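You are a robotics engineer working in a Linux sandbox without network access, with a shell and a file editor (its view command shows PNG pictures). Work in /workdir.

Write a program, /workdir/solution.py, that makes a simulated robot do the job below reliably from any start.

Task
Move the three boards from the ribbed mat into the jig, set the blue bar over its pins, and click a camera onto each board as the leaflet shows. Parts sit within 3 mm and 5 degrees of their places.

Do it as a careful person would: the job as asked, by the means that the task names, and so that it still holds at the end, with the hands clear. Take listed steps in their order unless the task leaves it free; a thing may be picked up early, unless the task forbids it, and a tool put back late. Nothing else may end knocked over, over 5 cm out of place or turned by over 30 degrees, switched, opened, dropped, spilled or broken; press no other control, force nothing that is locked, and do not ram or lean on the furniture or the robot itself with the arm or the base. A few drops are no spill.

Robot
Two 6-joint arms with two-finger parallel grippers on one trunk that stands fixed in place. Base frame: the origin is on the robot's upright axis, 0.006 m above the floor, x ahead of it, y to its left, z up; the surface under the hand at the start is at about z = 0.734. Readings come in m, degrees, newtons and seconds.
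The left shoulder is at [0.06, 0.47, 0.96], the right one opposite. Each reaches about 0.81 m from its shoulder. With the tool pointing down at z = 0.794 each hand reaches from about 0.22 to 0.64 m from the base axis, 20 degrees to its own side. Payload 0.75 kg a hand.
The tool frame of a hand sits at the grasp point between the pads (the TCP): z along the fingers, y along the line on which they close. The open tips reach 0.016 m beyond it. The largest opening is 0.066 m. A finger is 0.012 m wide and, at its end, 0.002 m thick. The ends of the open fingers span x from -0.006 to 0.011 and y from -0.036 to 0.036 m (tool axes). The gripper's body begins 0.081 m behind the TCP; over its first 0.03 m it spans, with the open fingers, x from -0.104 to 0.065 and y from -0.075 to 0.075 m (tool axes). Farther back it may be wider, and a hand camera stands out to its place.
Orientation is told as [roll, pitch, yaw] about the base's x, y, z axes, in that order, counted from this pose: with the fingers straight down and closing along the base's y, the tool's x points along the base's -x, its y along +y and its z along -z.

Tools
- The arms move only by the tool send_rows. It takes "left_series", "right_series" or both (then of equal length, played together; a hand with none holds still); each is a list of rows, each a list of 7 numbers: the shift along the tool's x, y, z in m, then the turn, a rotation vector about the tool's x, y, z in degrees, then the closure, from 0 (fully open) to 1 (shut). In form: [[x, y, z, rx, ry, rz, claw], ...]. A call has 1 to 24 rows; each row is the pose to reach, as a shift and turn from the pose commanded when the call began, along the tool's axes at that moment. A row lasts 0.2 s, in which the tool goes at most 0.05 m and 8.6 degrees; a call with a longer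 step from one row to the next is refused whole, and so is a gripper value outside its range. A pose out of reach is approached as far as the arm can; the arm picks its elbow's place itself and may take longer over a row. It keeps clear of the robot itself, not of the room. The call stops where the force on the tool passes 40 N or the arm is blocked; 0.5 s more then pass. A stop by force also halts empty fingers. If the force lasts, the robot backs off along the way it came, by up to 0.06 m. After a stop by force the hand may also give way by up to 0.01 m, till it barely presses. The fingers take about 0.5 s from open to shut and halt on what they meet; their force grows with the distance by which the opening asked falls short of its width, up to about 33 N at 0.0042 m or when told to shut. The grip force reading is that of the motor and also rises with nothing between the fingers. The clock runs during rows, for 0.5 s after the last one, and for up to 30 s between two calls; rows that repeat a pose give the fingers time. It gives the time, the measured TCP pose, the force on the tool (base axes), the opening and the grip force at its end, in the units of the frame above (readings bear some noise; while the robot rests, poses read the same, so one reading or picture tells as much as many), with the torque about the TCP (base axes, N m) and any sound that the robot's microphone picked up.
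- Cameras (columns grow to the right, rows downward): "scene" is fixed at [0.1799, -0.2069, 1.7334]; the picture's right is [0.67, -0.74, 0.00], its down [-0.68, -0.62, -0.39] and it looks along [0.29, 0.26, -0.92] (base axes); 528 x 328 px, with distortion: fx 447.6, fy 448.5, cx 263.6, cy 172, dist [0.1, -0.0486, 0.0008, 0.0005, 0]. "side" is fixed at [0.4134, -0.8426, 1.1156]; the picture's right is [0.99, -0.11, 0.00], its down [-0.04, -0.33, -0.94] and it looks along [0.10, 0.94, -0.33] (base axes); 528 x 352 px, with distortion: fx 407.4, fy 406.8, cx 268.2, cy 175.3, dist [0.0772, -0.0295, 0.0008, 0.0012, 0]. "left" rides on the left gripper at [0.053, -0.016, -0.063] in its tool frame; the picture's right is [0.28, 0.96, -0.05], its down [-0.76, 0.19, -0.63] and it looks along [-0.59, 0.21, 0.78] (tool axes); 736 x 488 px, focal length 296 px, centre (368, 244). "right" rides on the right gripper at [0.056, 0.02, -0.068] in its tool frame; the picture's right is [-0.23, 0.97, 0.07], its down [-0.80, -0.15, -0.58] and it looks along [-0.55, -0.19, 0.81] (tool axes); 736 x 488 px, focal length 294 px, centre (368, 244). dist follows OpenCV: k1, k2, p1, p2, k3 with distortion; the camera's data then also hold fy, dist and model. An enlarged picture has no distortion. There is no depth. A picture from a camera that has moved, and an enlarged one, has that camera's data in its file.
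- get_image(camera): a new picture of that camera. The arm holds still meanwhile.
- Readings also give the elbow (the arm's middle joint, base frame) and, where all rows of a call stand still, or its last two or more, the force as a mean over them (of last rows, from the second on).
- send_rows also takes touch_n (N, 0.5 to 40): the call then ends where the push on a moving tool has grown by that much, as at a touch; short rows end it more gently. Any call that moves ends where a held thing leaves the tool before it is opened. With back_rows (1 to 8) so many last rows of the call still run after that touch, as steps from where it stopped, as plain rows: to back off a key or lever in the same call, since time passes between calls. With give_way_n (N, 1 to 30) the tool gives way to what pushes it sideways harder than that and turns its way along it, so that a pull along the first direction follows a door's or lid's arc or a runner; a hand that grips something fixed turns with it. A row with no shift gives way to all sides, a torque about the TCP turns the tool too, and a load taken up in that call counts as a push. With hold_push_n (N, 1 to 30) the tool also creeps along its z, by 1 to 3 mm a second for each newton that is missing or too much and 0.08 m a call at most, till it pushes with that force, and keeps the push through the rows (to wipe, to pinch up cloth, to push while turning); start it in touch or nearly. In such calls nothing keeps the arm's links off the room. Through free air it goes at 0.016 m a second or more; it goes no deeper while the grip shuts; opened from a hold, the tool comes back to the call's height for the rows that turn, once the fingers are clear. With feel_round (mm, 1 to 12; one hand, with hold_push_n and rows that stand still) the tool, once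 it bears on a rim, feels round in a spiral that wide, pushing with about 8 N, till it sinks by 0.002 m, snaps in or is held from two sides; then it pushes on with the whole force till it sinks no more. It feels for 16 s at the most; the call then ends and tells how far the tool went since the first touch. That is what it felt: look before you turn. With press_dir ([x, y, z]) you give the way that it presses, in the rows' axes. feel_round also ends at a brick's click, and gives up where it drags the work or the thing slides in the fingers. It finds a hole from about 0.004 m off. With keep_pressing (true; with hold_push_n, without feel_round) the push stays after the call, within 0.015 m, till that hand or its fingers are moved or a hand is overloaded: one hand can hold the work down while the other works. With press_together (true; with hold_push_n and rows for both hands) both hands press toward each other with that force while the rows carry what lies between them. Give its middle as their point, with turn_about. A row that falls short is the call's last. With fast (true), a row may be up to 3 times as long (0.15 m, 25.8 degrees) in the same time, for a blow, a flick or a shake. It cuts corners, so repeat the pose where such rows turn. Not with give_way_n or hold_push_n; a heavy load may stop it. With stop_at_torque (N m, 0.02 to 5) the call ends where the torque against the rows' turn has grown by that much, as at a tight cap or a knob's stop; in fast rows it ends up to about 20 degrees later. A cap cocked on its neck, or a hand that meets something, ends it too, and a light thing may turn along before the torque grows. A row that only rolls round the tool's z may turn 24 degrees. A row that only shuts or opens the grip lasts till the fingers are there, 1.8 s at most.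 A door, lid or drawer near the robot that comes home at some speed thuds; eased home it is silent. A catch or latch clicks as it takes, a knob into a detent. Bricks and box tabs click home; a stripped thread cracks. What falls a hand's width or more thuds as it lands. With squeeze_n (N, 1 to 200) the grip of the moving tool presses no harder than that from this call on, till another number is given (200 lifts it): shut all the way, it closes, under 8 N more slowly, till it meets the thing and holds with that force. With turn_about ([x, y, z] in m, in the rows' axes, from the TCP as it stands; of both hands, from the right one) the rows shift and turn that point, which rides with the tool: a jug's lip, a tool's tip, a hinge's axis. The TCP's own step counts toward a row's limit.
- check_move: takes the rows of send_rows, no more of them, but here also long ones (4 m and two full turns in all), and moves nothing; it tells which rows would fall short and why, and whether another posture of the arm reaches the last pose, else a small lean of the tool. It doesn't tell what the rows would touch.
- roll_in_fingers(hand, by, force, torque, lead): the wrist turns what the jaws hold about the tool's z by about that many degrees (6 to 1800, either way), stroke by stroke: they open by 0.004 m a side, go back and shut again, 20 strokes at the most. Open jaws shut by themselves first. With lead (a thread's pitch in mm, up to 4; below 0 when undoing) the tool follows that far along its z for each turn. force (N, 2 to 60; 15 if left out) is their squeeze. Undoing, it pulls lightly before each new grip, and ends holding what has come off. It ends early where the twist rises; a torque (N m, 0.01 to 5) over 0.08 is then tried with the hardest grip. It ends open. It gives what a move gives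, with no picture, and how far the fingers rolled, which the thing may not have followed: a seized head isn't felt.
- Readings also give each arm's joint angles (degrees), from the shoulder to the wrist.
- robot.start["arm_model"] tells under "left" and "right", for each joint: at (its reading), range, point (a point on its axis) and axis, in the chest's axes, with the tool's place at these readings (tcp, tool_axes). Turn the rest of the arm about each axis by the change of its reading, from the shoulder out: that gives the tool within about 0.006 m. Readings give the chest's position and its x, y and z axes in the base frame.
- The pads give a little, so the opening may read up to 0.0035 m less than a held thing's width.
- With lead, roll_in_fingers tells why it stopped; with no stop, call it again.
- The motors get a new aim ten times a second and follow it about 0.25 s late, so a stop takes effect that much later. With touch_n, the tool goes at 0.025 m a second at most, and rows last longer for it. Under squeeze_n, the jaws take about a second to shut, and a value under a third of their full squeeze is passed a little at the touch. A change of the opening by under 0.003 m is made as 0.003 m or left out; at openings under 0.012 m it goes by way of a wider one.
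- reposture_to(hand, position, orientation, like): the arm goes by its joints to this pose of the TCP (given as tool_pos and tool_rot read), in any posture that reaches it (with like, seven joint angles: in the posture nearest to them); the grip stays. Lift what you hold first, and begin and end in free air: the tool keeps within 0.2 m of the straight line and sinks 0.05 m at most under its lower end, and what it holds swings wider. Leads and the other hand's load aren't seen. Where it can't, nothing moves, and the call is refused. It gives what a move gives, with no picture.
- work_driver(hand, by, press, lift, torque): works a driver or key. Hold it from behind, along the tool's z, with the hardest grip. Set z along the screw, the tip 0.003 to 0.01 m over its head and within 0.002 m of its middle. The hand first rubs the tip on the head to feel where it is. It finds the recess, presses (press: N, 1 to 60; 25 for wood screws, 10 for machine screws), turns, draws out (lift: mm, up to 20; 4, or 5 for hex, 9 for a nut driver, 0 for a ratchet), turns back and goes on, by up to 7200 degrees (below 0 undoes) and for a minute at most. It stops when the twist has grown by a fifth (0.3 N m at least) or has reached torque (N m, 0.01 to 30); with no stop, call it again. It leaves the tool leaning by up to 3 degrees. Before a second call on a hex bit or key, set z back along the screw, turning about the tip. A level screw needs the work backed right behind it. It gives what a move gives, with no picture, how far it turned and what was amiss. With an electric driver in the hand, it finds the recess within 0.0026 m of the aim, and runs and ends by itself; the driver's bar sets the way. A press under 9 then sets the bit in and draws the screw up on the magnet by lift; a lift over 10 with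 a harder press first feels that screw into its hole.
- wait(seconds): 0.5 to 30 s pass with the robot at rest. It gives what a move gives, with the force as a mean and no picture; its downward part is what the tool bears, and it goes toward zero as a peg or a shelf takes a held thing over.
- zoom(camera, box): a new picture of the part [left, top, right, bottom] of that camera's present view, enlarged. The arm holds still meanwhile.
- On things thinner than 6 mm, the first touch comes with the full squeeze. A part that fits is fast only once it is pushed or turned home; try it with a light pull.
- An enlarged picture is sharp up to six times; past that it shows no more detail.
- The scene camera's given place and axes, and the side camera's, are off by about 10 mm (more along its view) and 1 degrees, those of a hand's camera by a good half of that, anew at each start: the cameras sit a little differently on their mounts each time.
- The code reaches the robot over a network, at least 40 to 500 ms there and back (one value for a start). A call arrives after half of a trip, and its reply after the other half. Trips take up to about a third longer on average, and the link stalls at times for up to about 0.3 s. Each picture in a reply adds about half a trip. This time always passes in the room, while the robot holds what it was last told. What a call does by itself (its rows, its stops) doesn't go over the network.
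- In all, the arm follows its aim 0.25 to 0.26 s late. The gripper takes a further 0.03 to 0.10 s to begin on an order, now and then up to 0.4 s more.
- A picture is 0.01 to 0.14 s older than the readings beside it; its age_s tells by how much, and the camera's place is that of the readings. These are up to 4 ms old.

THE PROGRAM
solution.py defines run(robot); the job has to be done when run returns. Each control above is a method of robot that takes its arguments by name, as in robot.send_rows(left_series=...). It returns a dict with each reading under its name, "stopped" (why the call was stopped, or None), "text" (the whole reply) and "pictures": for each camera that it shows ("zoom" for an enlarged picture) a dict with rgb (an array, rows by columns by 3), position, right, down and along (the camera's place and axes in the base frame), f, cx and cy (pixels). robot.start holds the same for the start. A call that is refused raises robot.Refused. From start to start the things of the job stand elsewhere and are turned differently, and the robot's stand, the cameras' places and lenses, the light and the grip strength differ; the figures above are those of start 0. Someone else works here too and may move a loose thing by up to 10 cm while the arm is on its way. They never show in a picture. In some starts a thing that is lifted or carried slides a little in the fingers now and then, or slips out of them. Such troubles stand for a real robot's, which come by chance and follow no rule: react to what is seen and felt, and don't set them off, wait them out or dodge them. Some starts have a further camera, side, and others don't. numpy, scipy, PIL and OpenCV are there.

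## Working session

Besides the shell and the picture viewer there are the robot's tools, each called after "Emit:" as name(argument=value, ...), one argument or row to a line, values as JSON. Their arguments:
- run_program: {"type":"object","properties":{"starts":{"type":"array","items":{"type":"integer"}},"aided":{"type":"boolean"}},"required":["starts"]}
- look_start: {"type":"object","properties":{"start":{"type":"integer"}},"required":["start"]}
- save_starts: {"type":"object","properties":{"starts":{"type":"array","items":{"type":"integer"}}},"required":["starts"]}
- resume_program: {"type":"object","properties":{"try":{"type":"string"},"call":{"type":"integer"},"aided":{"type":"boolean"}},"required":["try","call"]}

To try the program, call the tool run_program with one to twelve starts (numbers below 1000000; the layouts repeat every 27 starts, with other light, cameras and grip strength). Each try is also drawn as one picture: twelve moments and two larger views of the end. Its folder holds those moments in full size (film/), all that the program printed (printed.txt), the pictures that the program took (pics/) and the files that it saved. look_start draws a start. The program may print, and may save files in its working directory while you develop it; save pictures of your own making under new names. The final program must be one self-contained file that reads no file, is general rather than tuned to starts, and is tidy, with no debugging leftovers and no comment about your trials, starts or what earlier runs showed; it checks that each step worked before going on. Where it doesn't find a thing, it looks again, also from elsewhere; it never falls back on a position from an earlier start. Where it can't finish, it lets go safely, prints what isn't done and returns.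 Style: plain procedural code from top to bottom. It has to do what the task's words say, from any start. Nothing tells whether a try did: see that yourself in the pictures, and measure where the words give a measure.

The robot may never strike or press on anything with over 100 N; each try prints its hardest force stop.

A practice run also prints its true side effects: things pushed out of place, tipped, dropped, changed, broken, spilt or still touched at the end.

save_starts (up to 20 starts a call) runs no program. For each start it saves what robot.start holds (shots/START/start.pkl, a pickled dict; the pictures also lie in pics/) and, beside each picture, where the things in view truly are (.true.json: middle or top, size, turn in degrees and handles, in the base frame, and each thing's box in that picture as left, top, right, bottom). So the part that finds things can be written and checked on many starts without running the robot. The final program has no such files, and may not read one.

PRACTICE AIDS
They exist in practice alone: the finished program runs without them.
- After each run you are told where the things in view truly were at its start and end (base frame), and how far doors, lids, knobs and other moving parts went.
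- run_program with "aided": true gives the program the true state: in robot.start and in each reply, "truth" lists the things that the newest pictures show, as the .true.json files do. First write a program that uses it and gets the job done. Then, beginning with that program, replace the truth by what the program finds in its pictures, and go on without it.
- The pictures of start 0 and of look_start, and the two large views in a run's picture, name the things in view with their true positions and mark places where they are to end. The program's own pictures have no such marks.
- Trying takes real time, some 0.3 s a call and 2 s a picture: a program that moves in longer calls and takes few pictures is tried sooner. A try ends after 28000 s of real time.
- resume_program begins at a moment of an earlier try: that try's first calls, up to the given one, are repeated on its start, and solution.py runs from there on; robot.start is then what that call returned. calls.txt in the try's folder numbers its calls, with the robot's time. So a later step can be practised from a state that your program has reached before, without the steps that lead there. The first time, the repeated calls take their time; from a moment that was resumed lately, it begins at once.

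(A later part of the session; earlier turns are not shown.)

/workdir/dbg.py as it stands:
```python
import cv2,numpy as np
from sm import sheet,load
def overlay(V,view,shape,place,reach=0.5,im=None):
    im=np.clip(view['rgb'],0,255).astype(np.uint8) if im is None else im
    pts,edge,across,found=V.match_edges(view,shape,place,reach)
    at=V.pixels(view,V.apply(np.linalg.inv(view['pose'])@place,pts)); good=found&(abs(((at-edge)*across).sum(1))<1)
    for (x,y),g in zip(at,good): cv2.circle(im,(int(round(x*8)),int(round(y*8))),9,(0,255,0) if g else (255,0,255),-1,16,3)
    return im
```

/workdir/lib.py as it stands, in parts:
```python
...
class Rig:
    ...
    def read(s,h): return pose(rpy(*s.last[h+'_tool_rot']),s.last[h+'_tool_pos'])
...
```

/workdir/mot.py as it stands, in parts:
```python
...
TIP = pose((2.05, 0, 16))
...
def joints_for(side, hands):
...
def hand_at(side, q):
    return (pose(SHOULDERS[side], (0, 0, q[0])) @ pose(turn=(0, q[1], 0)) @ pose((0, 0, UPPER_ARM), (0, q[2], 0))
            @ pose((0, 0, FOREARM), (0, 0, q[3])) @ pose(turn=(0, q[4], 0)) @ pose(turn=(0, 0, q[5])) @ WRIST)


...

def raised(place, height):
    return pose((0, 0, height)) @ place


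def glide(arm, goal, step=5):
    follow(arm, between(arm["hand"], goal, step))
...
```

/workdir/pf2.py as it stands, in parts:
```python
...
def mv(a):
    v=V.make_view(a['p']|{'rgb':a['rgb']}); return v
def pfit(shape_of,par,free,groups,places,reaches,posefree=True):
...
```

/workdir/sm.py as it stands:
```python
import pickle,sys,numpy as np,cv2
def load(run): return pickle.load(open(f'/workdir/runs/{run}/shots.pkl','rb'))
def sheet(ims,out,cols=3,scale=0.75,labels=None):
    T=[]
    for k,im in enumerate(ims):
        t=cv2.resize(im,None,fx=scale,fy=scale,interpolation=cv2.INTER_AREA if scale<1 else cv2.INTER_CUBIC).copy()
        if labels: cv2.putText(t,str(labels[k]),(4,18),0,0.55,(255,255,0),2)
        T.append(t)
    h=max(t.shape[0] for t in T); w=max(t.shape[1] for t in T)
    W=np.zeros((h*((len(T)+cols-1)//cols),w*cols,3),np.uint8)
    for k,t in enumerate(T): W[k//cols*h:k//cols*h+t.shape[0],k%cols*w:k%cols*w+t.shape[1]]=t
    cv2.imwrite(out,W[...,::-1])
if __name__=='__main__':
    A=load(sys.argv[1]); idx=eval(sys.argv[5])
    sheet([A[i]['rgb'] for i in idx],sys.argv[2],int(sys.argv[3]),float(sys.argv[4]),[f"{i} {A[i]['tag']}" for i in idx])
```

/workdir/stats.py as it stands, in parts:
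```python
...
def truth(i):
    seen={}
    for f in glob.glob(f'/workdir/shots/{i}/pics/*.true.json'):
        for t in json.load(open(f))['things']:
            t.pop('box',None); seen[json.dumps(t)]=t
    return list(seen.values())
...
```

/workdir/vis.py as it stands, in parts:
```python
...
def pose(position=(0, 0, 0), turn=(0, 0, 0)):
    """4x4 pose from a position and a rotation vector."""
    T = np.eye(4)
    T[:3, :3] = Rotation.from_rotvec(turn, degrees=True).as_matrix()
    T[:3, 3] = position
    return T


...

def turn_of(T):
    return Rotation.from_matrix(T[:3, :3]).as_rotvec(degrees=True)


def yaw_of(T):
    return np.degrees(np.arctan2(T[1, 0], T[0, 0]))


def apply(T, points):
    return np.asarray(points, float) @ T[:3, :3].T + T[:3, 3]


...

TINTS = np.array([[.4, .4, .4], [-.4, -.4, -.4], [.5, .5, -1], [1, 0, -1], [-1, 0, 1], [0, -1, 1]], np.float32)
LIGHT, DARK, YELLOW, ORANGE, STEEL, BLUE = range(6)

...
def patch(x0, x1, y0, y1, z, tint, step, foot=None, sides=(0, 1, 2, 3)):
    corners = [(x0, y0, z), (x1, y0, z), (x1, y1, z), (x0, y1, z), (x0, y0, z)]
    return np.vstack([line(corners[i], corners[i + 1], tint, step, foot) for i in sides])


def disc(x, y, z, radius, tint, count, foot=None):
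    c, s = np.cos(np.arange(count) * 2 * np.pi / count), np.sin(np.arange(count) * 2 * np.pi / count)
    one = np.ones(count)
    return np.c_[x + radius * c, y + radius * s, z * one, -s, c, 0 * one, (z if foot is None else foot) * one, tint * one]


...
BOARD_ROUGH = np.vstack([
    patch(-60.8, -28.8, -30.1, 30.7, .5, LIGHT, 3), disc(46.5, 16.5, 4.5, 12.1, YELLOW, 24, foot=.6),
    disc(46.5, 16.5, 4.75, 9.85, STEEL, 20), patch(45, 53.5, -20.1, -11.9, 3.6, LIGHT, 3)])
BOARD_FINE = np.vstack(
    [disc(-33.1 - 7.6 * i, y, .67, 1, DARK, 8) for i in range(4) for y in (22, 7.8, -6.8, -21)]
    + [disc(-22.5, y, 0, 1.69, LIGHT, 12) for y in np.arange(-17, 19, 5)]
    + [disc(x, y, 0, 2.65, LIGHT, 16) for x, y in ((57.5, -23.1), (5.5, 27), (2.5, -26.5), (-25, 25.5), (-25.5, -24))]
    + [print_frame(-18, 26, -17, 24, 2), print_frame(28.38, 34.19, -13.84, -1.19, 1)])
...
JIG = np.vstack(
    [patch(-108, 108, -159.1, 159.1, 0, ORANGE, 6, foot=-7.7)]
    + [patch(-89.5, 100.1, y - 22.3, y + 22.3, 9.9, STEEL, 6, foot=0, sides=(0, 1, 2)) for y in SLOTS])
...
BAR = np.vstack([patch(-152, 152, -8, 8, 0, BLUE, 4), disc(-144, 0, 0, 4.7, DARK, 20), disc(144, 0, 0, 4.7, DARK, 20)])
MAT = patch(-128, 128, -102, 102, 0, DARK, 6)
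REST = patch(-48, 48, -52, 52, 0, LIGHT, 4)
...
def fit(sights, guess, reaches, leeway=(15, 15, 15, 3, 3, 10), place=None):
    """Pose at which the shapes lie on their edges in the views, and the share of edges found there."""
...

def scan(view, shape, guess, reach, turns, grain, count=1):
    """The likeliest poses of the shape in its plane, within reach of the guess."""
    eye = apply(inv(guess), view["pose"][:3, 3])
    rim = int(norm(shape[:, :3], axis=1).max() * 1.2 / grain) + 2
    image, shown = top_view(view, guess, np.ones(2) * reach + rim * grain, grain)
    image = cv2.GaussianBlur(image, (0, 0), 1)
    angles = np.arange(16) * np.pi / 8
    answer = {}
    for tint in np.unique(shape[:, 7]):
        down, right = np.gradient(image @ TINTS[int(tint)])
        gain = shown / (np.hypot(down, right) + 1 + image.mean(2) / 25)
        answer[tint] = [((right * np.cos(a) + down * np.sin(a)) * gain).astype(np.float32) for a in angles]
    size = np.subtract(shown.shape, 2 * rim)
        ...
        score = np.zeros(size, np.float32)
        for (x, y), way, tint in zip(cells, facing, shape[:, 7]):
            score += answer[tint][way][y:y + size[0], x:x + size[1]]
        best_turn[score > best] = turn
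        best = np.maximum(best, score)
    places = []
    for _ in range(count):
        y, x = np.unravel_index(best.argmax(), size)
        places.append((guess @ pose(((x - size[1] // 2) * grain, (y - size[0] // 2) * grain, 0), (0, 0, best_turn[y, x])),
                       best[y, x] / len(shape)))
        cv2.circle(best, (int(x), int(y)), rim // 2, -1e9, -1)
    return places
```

View /workdir/v/a.png

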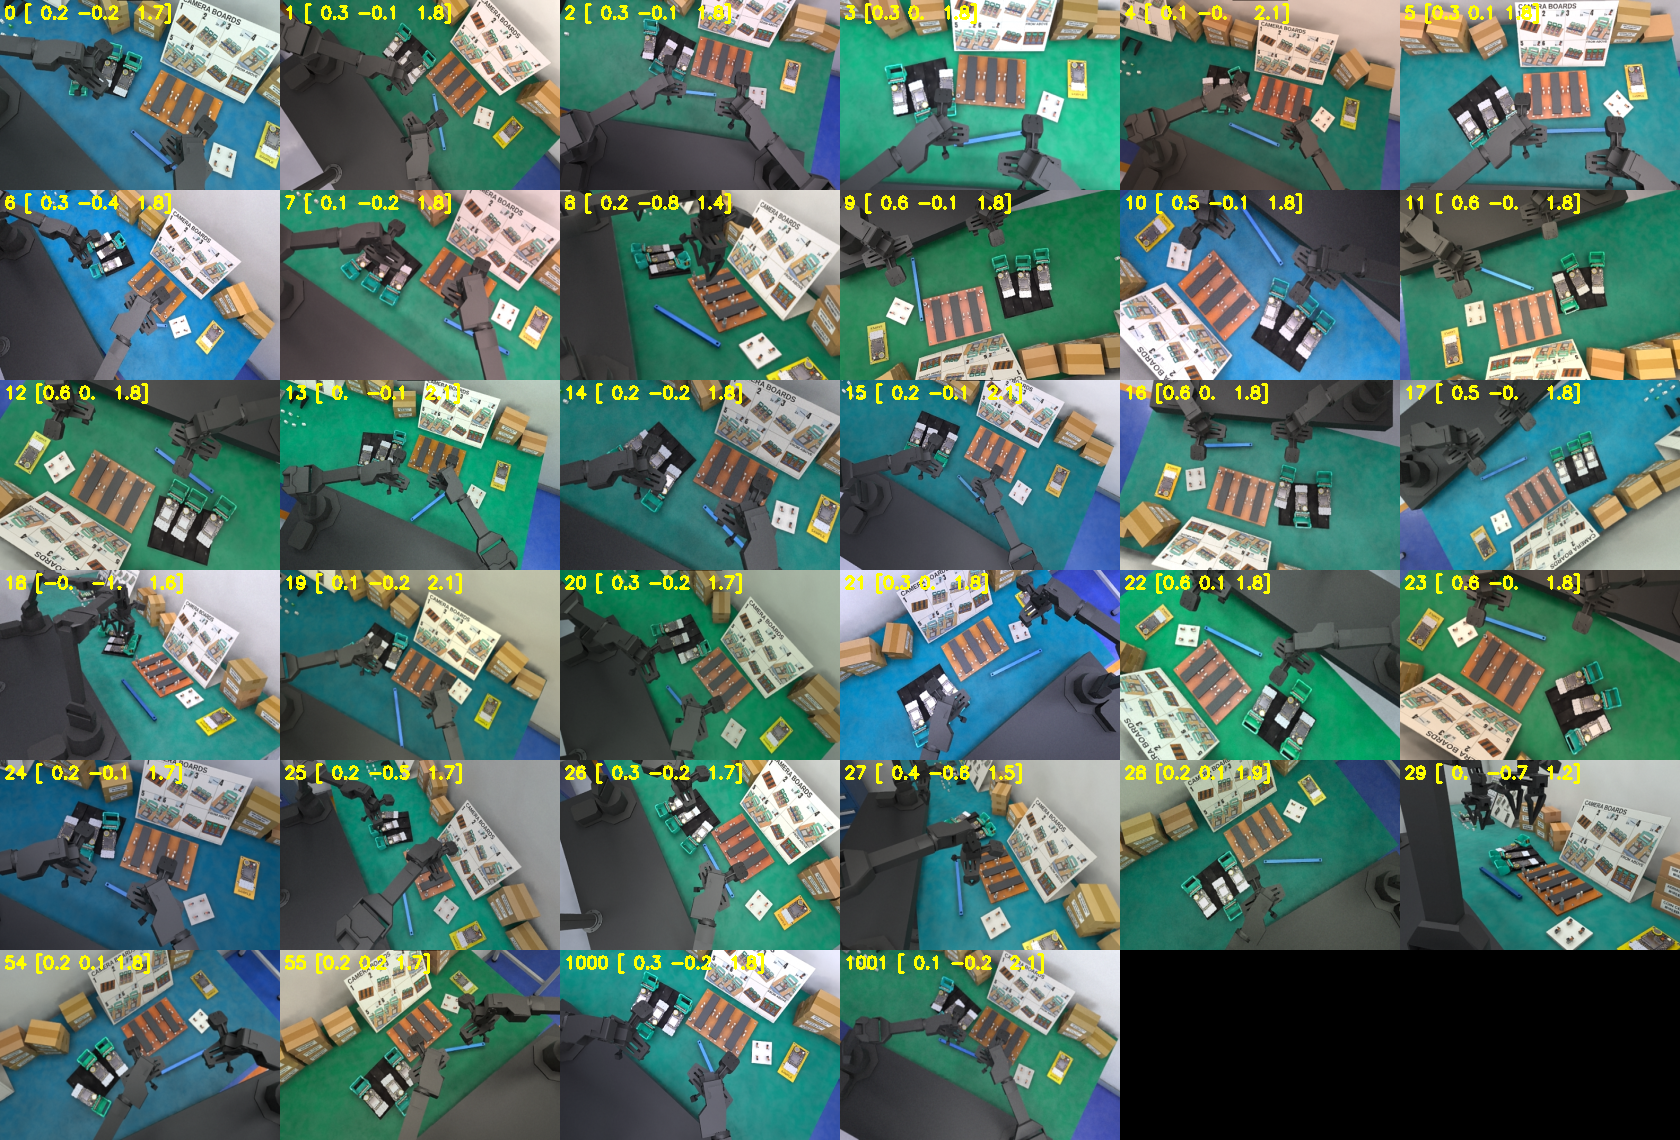

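```bash
cd /workdir && cat > t.py <<'EOF'
import pickle,time,vis as V
from mot import *
from dbg import *
from stats import truth
np.set_printoptions(suppress=True,precision=1,linewidth=200)
ims=[]
for st in (0,3,13):
    A=pickle.load(open(f'runs/013_start{st}/views.pkl','rb'))
    print(st,[(t['centre'],t['yaw']) for t in truth(st) if t['name']=='terminal board'])
    for i in (3,4,6,7):
        v=dict(A[i],rgb=A[i]['rgb'].astype(np.float32)); im=A[i]['rgb'].copy()
        if i<5:
          t=time.time()
          for P,sc in scan(v,BOARD_ROUGH,pose((500,280,760)),200,np.arange(0,360,5),2,5):
            P2,q=fit([(v,BOARD_ROUGH)],P,[6,4,3,2,1.5],(15,15,15,3,3,10)); P2,q2=fit([(v,np.vstack([BOARD_ROUGH,BOARD_FINE]))],P,[1.5,1,1],(15,15,15,3,3,10),P2)
            print('  ',i,'board',round(float(sc),2),round(q,2),round(q2,2),P2[:3,3],round(yaw_of(P2)),np.degrees(P2[:2,2])); overlay(V,v,BOARD_ROUGH,P2,1,im)
          print('  t',round(time.time()-t,1))
        (P,sc),=scan(v,JIG,pose((560,-100,748)),200,np.arange(-24,25,3),3)
        P2,q=fit([(v,JIG)],P,[15,10,8,6,4,3,2,1.5],(15,15,15,3,3,10))
        print('  ',i,'jig',round(float(sc),2),round(q,2),P2[:3,3],round(yaw_of(P2)),np.degrees(P2[:2,2])); overlay(V,v,JIG,P2,1,im)
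        ims.append(im)
sheet(ims,'v/a.png',4,.6)
EOF
python t.py
```

```text
0 [([0.418, 0.369, 0.754], 130.0), ([0.481, 0.261, 0.754], -63.0), ([0.5, 0.171, 0.754], -72.0)]
   3 board 0.67 0.73 0.7 [478.5 254.3 757.9] 22 [ 1.  -0.2]
   3 board 0.52 0.84 0.61 [424.4 367.8 755.3] -145 [1.6 1.2]
   3 board 0.49 0.75 0.67 [490.  164.3 759. ] 13 [0.2 0.7]
   3 board 0.45 0.88 0.5 [395.4 221.3 761.3] -158 [0.3 0.7]
   3 board 0.44 0.52 0.27 [497.7 417.3 756.1] 35 [0.  0.2]
  t 0.1
   3 jig 0.18 0.18 [548.1  94.3 757.2] 15 [-0.3  0.9]
   4 board 0.71 0.79 0.65 [487.2 255.4 758.3] 22 [1.  0.3]
   4 board 0.66 0.8 0.68 [498.6 166.4 756.9] 13 [1.7 0.2]
   4 board 0.64 0.9 0.58 [433.9 371.8 755. ] -145 [1.9 0.3]
   4 board 0.46 0.97 0.35 [403.2 221.6 763.3] -159 [0.5 1.1]
   4 board 0.45 0.54 0.23 [506.2 414.7 761.7] 35 [0.1 0.3]
  t 0.1
   4 jig 0.32 0.94 [ 580.9 -101.3  732.8] 8 [1.3 0.1]
   6 jig 0.42 0.95 [585.5 -86.8 730.8] 13 [3.1 0.1]
   7 jig 0.48 0.93 [588.9 -96.4 727.8] 13 [3.  0.7]
3 [([0.49, 0.364, 0.757], -77.0), ([0.506, 0.283, 0.757], 112.0), ([0.564, 0.165, 0.757], 97.0)]
   3 board 0.65 0.87 0.62 [518.9 289.7 764.2] -158 [-0.8 -1.8]
   3 board 0.62 0.91 0.57 [575.3 173.2 762.4] -173 [-0.7 -1. ]
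   3 board 0.5 0.89 0.72 [503.  369.1 765.9] 13 [-1.2 -1.3]
   3 board 0.47 0.54 0.22 [600.8 321.7 770.1] 22 [-1.5 -0.9]
   3 board 0.44 0.54 0.14 [663.4 182.7 765.6] 6 [-1.2 -0.7]
  t 0.1
   3 jig 0.23 0.29 [607.4  61.2 739.5] -2 [-1.6 -0.3]
   4 board 0.62 0.87 0.6 [576.9 168.  769.7] -172 [-0.3 -1.7]
   4 board 0.58 0.84 0.7 [504.7 365.1 769.1] 13 [-2.7 -2.2]
   4 board 0.45 0.53 0.25 [417.4 345.  766.3] -167 [-1.3 -1.1]
   4 board 0.45 0.83 0.61 [521.2 286.1 766.9] -157 [-0.7 -1.9]
   4 board 0.43 0.54 0.22 [665.7 177.7 772.4] 6 [-2.   0.1]
  t 0.1
   4 jig 0.41 0.95 [610.3 -33.7 742. ] -1 [-2.5 -1.8]
   6 jig 0.2 0.9 [587.8 -15.1 746.3] 2 [-0.4 -1.6]
   7 jig 0.44 0.94 [591.1 -15.7 741.2] 2 [-0.1 -1.3]
13 [([0.431, 0.408, 0.754], 102.0), ([0.494, 0.324, 0.754], 93.0), ([0.504, 0.249, 0.754], -85.0)]
   3 board 0.72 0.93 0.78 [425.5 409.8 756.8] -167 [1.1 0.1]
   3 board 0.71 0.89 0.75 [500.2 251.4 756.4] 6 [ 0.1 -0.7]
   3 board 0.66 1.0 0.73 [490.1 326.7 756.8] -176 [ 0.9 -0.1]
   3 board 0.5 0.54 0.33 [579.3 331.4 755.3] 3 [1.6 0.3]
   3 board 0.46 0.95 0.43 [512.7 428.4 757.7] 13 [ 0.4 -0.1]
  t 0.1
   3 jig 0.28 0.41 [581.7  88.1 731.2] 3 [-0.3 -1.4]
   4 board 0.74 0.86 0.75 [423.8 412.  756.1] -167 [ 1.2 -0.2]
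   4 board 0.61 0.91 0.76 [498.3 252.7 756. ] 6 [ 0.3 -0.9]
   4 board 0.55 0.92 0.73 [488.4 328.4 756.2] -176 [ 1.5 -0.2]
   4 board 0.47 0.7 0.41 [510.6 430.5 757.4] 14 [-0.4 -0.2]
   4 board 0.46 0.5 0.28 [409.4 244.3 756.9] -174 [ 1.2 -0.3]
  t 0.1
   4 jig 0.48 0.93 [585.2   2.6 733.5] 3 [ 1.  -0.4]
   6 jig 0.32 0.97 [585.4  -6.3 729.2] 1 [0.4 1.6]
   7 jig 0.51 0.93 [588.7  -9.3 734.1] 1 [0.3 1.5]
```

View /workdir/v/a.png

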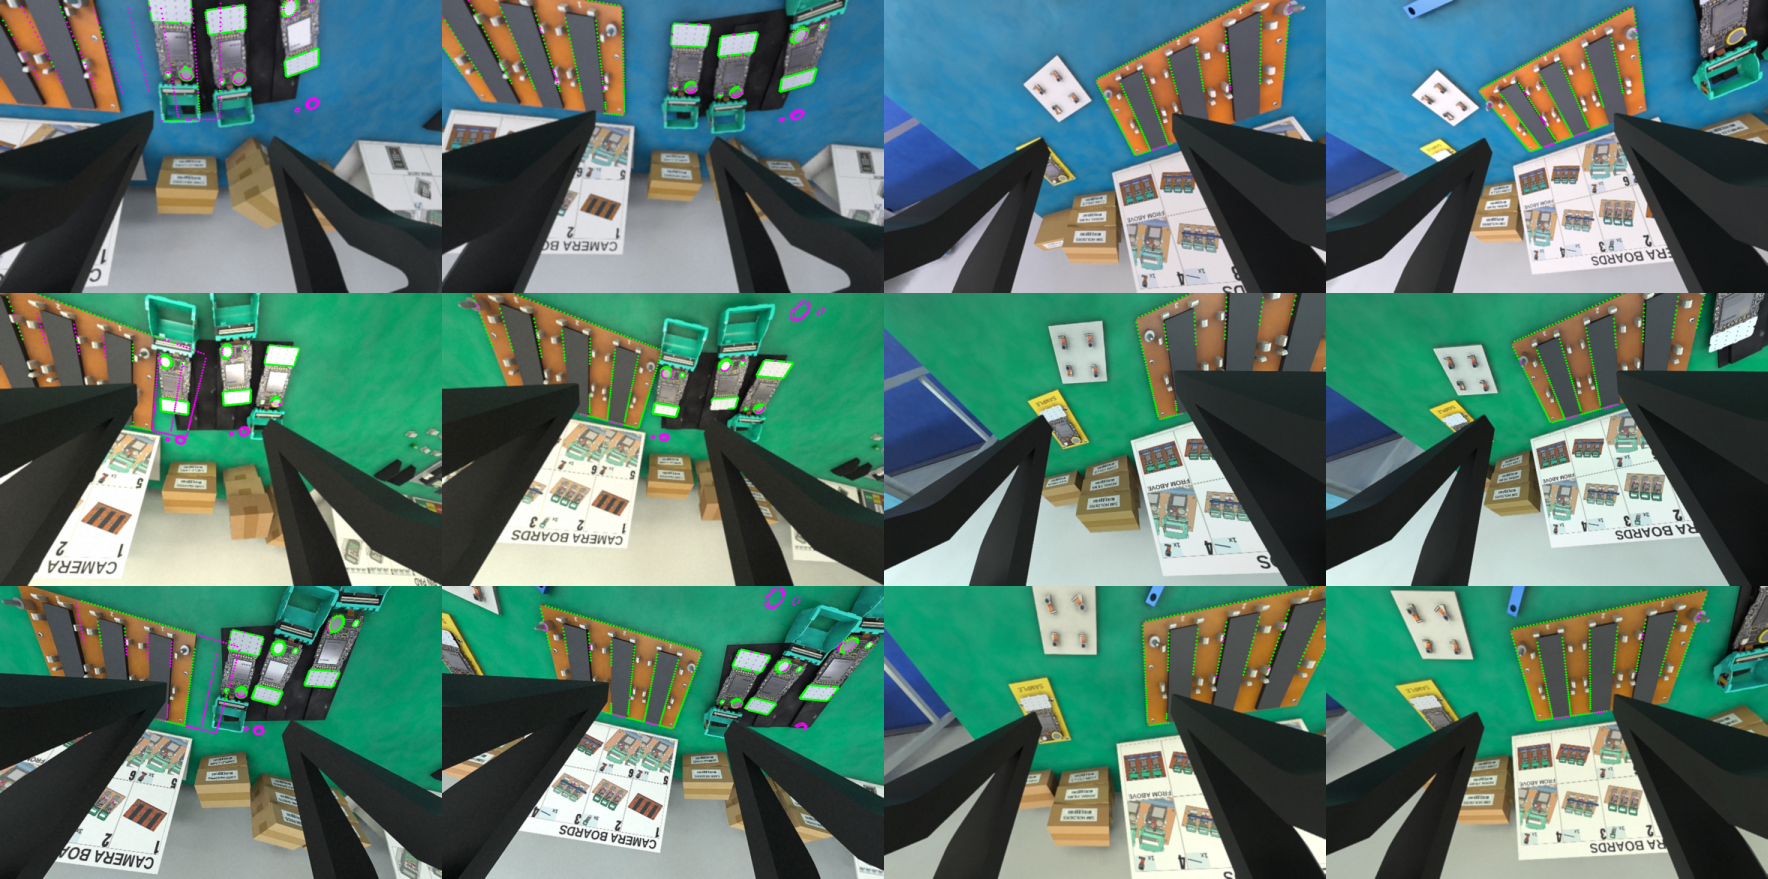

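```bash
cd /workdir && cat > t.py <<'EOF'
import pickle
from mot import *
np.set_printoptions(suppress=True,precision=2,linewidth=200)
def jac(s,q):
    H=hand_at(s,q)@inv(TIP); J=[]
    for k in range(6):
        G=hand_at(s,q+np.eye(6)[k]*.01)@inv(TIP); J.append(np.r_[(G-H)[:3,3]/1000,np.radians(turn_of(G@inv(H)))]/np.radians(.01))
    return np.array(J).T
for run in ('014_start3','014_start13'):
    L=pickle.load(open(f'runs/{run}/log.pkl','rb'))
    for s in ('left','right'):
      X=[];Y=[]
      for j in range(3):
        E=[l for l in L if l['side']==s and l['j']==j]
        aim=joints_for(s,np.array([l['aim'] for l in E])); q=joints_for(s,np.array([l['hand'] for l in E]))
        e=np.radians(aim-q); F=np.array([l['f'] for l in E])
        A=np.array([-inv(jac(s,qq)).T[:3]*ee for qq,ee in zip(q,e)])
        X.append((A-A.mean(0)).reshape(-1,6)); Y.append((F-F.mean(0)).ravel())
        if s=='left': print('  F sd',F.std(0),F.mean(0))
      X=np.vstack(X);Y=np.concatenate(Y); k=np.linalg.lstsq(X,Y,rcond=None)[0]; print(run,s,k,(Y-X@k).std())
EOF
python t.py; python - <<'EOF'
import pickle
s=pickle.load(open('/workdir/shots/0/start.pkl','rb')); print(s['arm_model']['left']['range'])
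EOF
```

```text
  F sd [2.62 1.03 0.76] [ 0.71 -0.19 -0.34]
  F sd [3.79 2.53 0.7 ] [-0.15  0.01 -0.46]
  F sd [3.72 3.4  0.97] [-0.48  0.27 -0.29]
014_start3 left [ 25.7   53.89  25.33  30.19 -46.56 -14.3 ] 1.0559906616286399
014_start3 right [  7.1   45.73  28.64 -35.98 -45.75  14.92] 1.0054098389365258
  F sd [2.82 1.08 0.76] [ 0.81 -0.39 -0.33]
  F sd [3.41 2.25 0.55] [ 0.03  0.11 -0.59]
  F sd [4.23 3.8  0.92] [-0.06  0.09 -0.62]
014_start13 left [ 30.07  50.16  38.18 -25.17 -64.01   1.39] 0.9200140306016772
014_start13 right [ 21.03  44.53  35.41 -18.18 -53.31  -3.17] 0.9585580867979439
[[-175.0, 175.0], [-104.0, 70.0], [0.0, 0.0], [2.0, 178.0], [-175.0, 175.0], [-105.0, 126.0], [-175.0, 175.0]]
```

```bash
cd /workdir && python - <<'EOF'
import re
s=open('vis.py').read()
# scan: turns derived from the half range
s=s.replace('''def scan(view, shape, guess, reach, turns, grain, count=1):
    """The likeliest poses of the shape in its plane, within reach of the guess."""
    eye = apply(inv(guess), view["pose"][:3, 3])
    rim = int(norm(shape[:, :3], axis=1).max() * 1.2 / grain) + 2
''','''def scan(view, shape, guess, reach, twist, grain, count=1):
    """The likeliest poses of the shape in its plane, within reach and twist of the guess."""
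    eye = apply(inv(guess), view["pose"][:3, 3])
    rim = int(norm(shape[:, :3], axis=1).max() * 1.2 / grain) + 2
    turns = np.linspace(-twist, twist, 2 * int(twist * rim / 150) + 3)
''')
s=s.replace('''        places.append((guess @ pose(((x - size[1] // 2) * grain, (y - size[0] // 2) * grain, 0), (0, 0, best_turn[y, x])),
                       best[y, x] / len(shape)))
        cv2.circle(best, (int(x), int(y)), rim // 2, -1e9, -1)
    return places
''','''        places.append(guess @ pose(((x - size[1] // 2) * grain, (y - size[0] // 2) * grain, 0), (0, 0, best_turn[y, x])))
        cv2.circle(best, (int(x), int(y)), rim // 2, -1e9, -1)
    return places


def home_in(view, stages, guess, reach, twist, leeway):
    """Scans and fits ever finer shapes; gives the best pose near the guess and its share of edges found."""
    stages = [stage for stage in stages[:-1] if reach > 4 * stage[1]] + stages[-1:]
    results = []
    for height in (0, -leeway[2], leeway[2]) if leeway[2] > 3 * stages[0][1] else (0,):
        place, near = guess @ pose((0, 0, height)), (reach, twist)
        for shape, grain in stages:
            place = scan(view, shape, place, *near, grain)[0]
            prior = raised(place, guess[2, 3] - place[2, 3]) if shape is stages[0][0] else prior
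            place, share = fit([(view, shape)], prior, grain * np.array([3, 2, 1.4, 1, 1]), leeway, place)
            near = (2 * grain, 2)
        results.append((place, share))
    return max(results, key=lambda result: result[1])
''')
s=s.replace('''def turn_of(T):''','''def raised(place, height):
    return pose((0, 0, height)) @ place


def turn_of(T):''')
open('vis.py','w').write(s)
EOF
cat > t.py <<'EOF'
import pickle,time,vis as V
from mot import *
from dbg import *
from stats import truth
np.set_printoptions(suppress=True,precision=1,linewidth=200)
ims=[]
for st in (0,3,13):
    A=pickle.load(open(f'runs/013_start{st}/views.pkl','rb'))
    print(st,[(t['name'][:4],t['centre'],t['yaw']) for t in truth(st) if t['name'] in('hold-down bar','module rest','ribbed foam mat')])
    for i,sh,g,c,tw in ((2,BAR,2,(350,0,750),90),(5,BAR,2,(350,0,750),90),(4,MAT,4,(500,280,748),90),(6,REST,2,(500,-300,750),90)):
        v=dict(A[i],rgb=A[i]['rgb'].astype(np.float32)); im=A[i]['rgb'].copy(); t=time.time()
        P,q=home_in(v,[(sh,g)],pose(c),220,tw,(15,15,5,2,2,10))
        print('  ',i,round(q,2),P[:3,3],round(yaw_of(P)),np.degrees(P[:2,2]),round(time.time()-t,1)); overlay(V,v,sh,P,1,im)
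        ims.append(im)
sheet(ims,'v/a.png',4,.6)
EOF
python t.py
```

```text
0 [('hold', [0.375, -0.146, 0.743], 93.0), ('modu', [0.535, -0.344, 0.742], -70.0), ('ribb', [0.49, 0.283, 0.741], -63.0)]
   2 0.84 [ 341.6 -157.1  750.9] -91 [-0.3 -0.3] 0.2
   5 0.92 [ 361.7 -155.6  747.2] -87 [-0.4  0.9] 0.2
   4 0.38 [516.4 227.  743.7] -68 [1.4 0.1] 0.0
   6 1.0 [ 520.7 -347.4  740.6] -69 [ 2.4 -0.5] 0.1
3 [('hold', [0.355, -0.035, 0.746], 102.0), ('ribb', [0.551, 0.277, 0.745], -74.0), ('modu', [0.499, -0.303, 0.745], -108.0)]
   2 0.8 [366.8 -31.6 753.8] -79 [-0.6 -0.4] 0.2
   5 0.61 [349.2 -16.9 751.2] -76 [-0.4 -0.1] 0.2
   4 0.35 [628.3 161.2 750. ] 93 [-1.   0.2] 0.1
   6 1.0 [ 504.4 -290.1  742.7] 75 [-0.5 -1.7] 0.1
13 [('hold', [0.329, -0.07, 0.743], -32.0), ('modu', [0.46, -0.284, 0.742], -99.0)]
   2 0.95 [325.3 -61.1 749. ] -31 [-0.2 -0.5] 0.2
   5 0.92 [327.9 -78.5 753. ] -32 [-1.  -0.7] 0.2
   4 0.55 [586.9 127.6 748.4] 2 [1.7 0.7] 0.0
   6 1.0 [ 458.6 -291.8  746.8] 81 [-0.3 -0.3] 0.1
```

View /workdir/v/a.png

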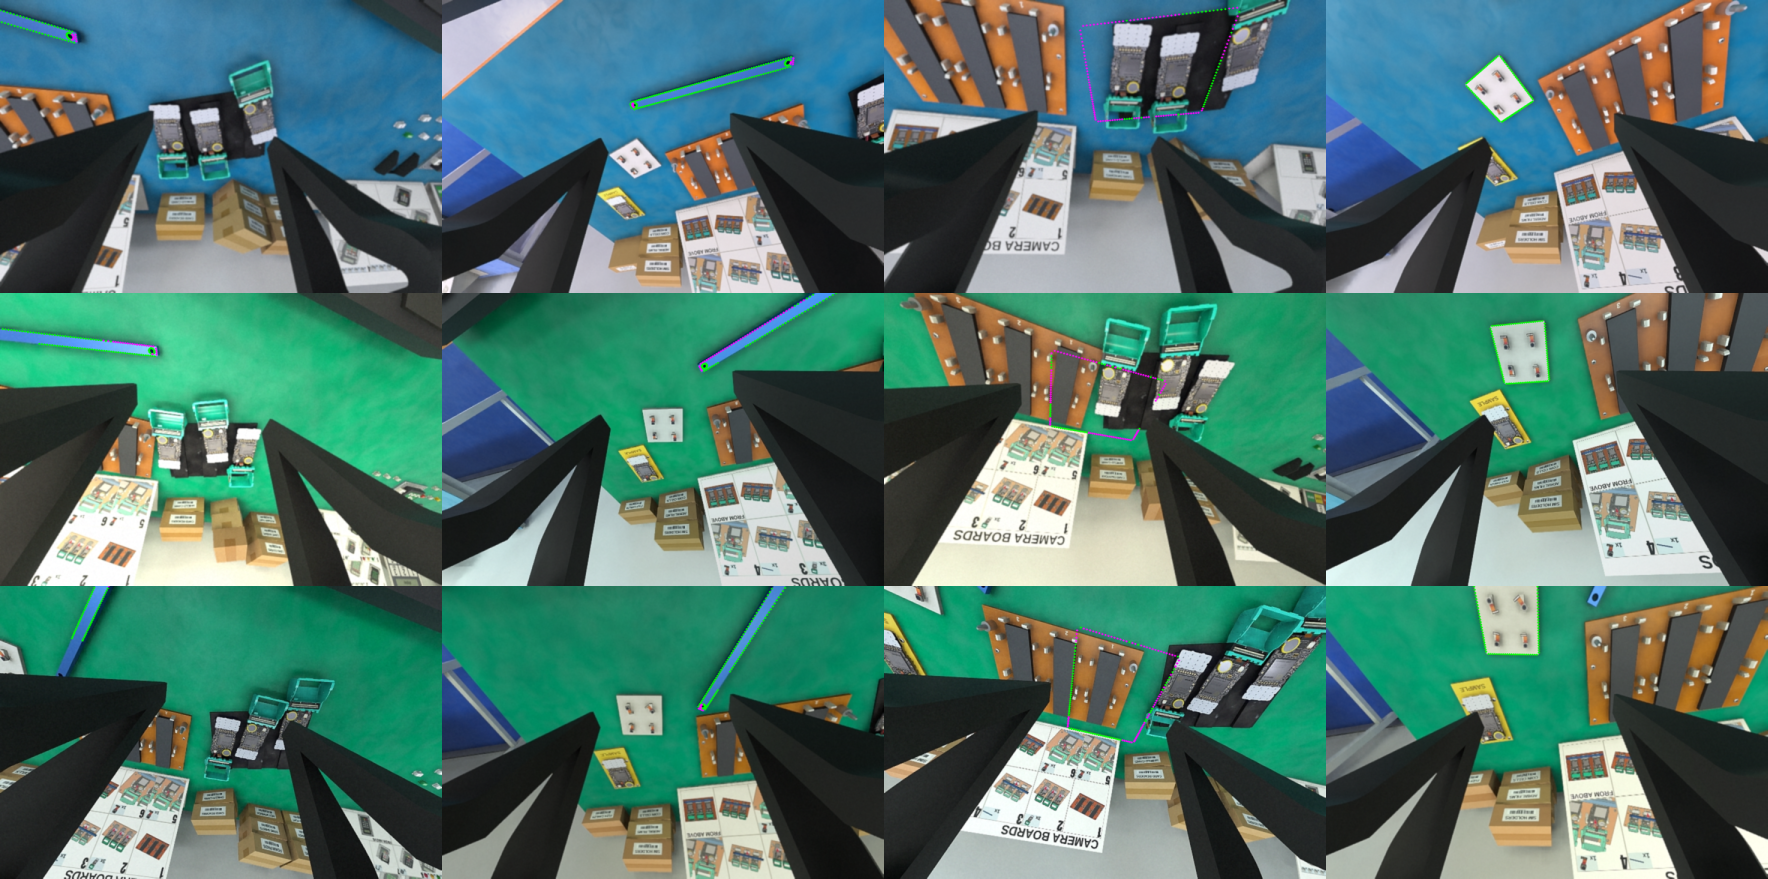

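```bash
cd /workdir && python - <<'EOF'
from sm import *
A=load('008_start10'); B=load('007_start10'); print(len(A),len(B))
ims=[a['rgb'] for a in A[52:]][:8]+[b['rgb'] for b in B[78:82]]
sheet(ims,'v/a.png',4,.58,list(range(len(ims))))
EOF
```

```text
60 86
```

View /workdir/v/a.png

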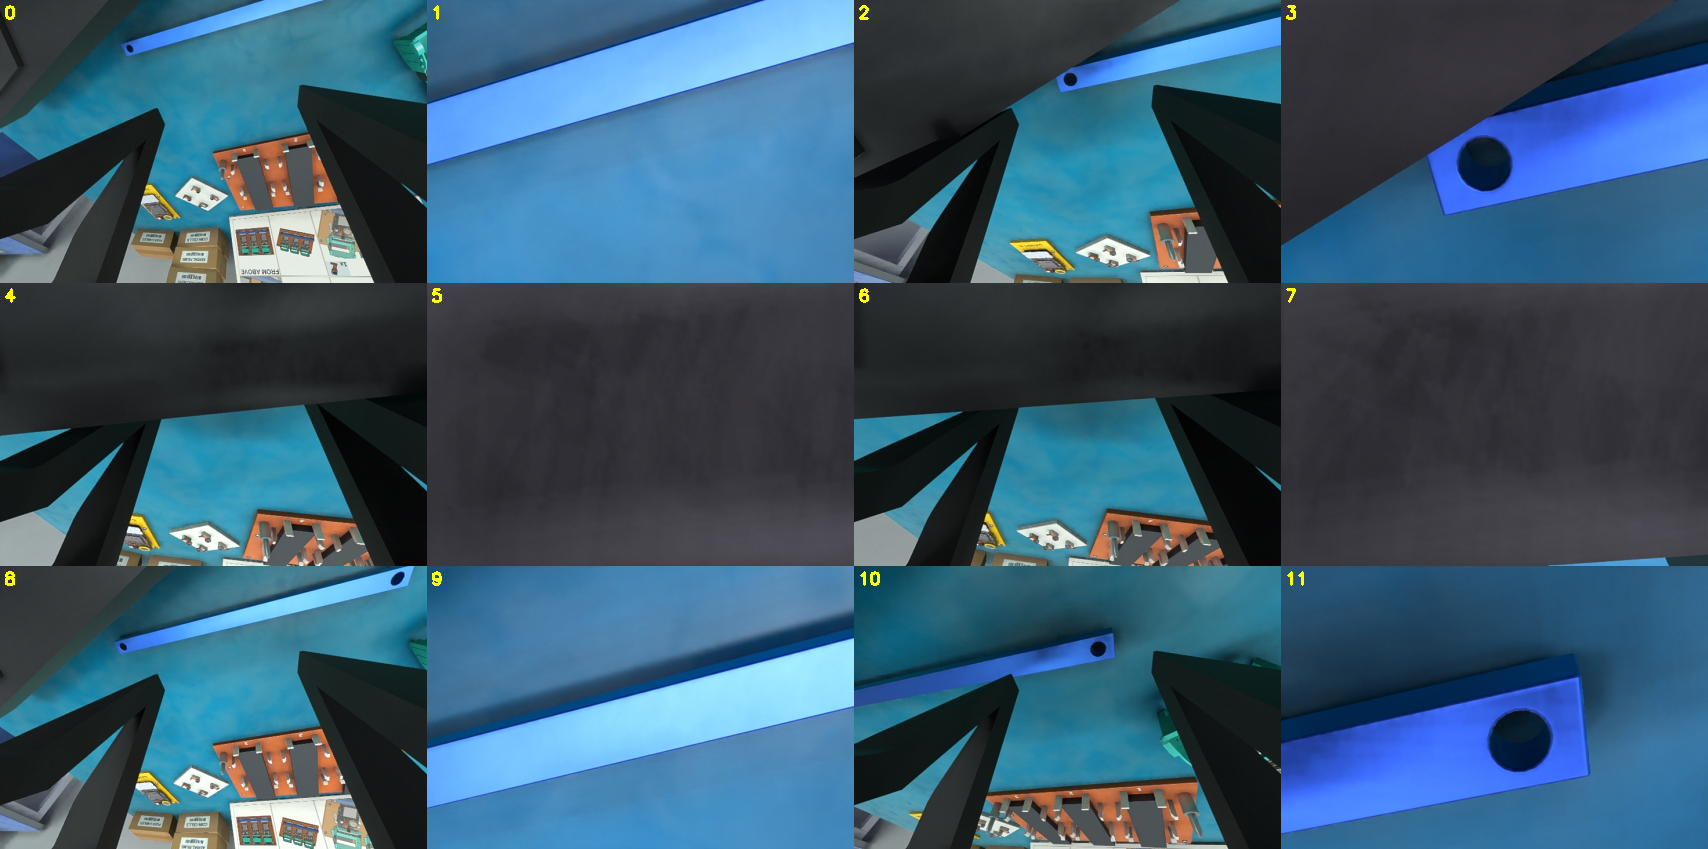

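```bash
cd /workdir && sed -i 's/\[-1, 0, 1\], \[0, -1, 1\]\], np.float32)/[-1, 0, 1], [0, -1, 1], [0, -.2, 1]], np.float32)/; s/LIGHT, DARK, YELLOW, ORANGE, STEEL, BLUE = range(6)/LIGHT, DARK, YELLOW, ORANGE, STEEL, BLUE, SKY = range(7)/' vis.py && cat > t.py <<'EOF'
from pf2 import *
np.set_printoptions(suppress=True,precision=1,linewidth=200)
A=load('008_start10'); B=load('007_start10')
def sh(p): return np.vstack([patch(-p['L'],p['L'],-p['w'],p['w'],0,SKY,.9,sides=(1,3)),patch(-140,140,-p['w'],p['w'],0,SKY,3,sides=(0,2)),disc(-144,0,0,p['r'],DARK,24),disc(144,0,0,p['r'],DARK,24)])
par=dict(L=153.,w=7.8,r=5.)
from stats import truth
t=[t for t in truth(10) if t['name']=='hold-down bar'][0]; print(t)
G=pose(np.array(t['centre'])*1000+[0,0,8],(0,0,t['yaw']))
groups=[[mv(B[78]),mv(B[79])],[mv(B[80]),mv(B[81])],[mv(A[54]),mv(A[55])],[mv(B[82]),mv(B[83])],[mv(B[84]),mv(B[85])]]
places=[]
for g in groups:
    P,q=home_in(g[0],[(sh(par),1.5),(sh(par),.5)],G,40,10,(10,10,6,2,2,10)); P,q=fit([(v,sh(par)) for v in g],G,[1,.7,.5],place=P); places.append(P); print(q,P[:3,3])
par,places=pfit(sh,par,['L','w','r'],groups,places,[1,.7,.5,.4,.3])
sheet([overlay(V,v,sh(par),P) for g,P in zip(groups,places) for v in g],'v/a.png',4,.58)
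EOF
python t.py
```

```text
{'name': 'hold-down bar', 'centre': [0.243, -0.226, 0.747], 'size': [0.304, 0.016, 0.017], 'yaw': -107.0, 'tilt': 0, 'foot_top_z': [0.738, 0.755]}
0.9420289855072463 [ 245.6 -225.5  757. ]
0.8740157480314961 [ 250.4 -227.8  760.2]
0.8516483516483516 [ 237.5 -221.4  757.9]
0.8056872037914692 [ 246.3 -225.8  760.6]
0.367003367003367 [ 244.2 -228.4  760.3]
1 1082 0.12 | 0.7 1090 0.12 | 0.5 1081 0.13 | 0.4 1081 0.13 | 0.3 1075 0.14 | 
{'L': 153.82, 'w': 7.78, 'r': 4.78}
```

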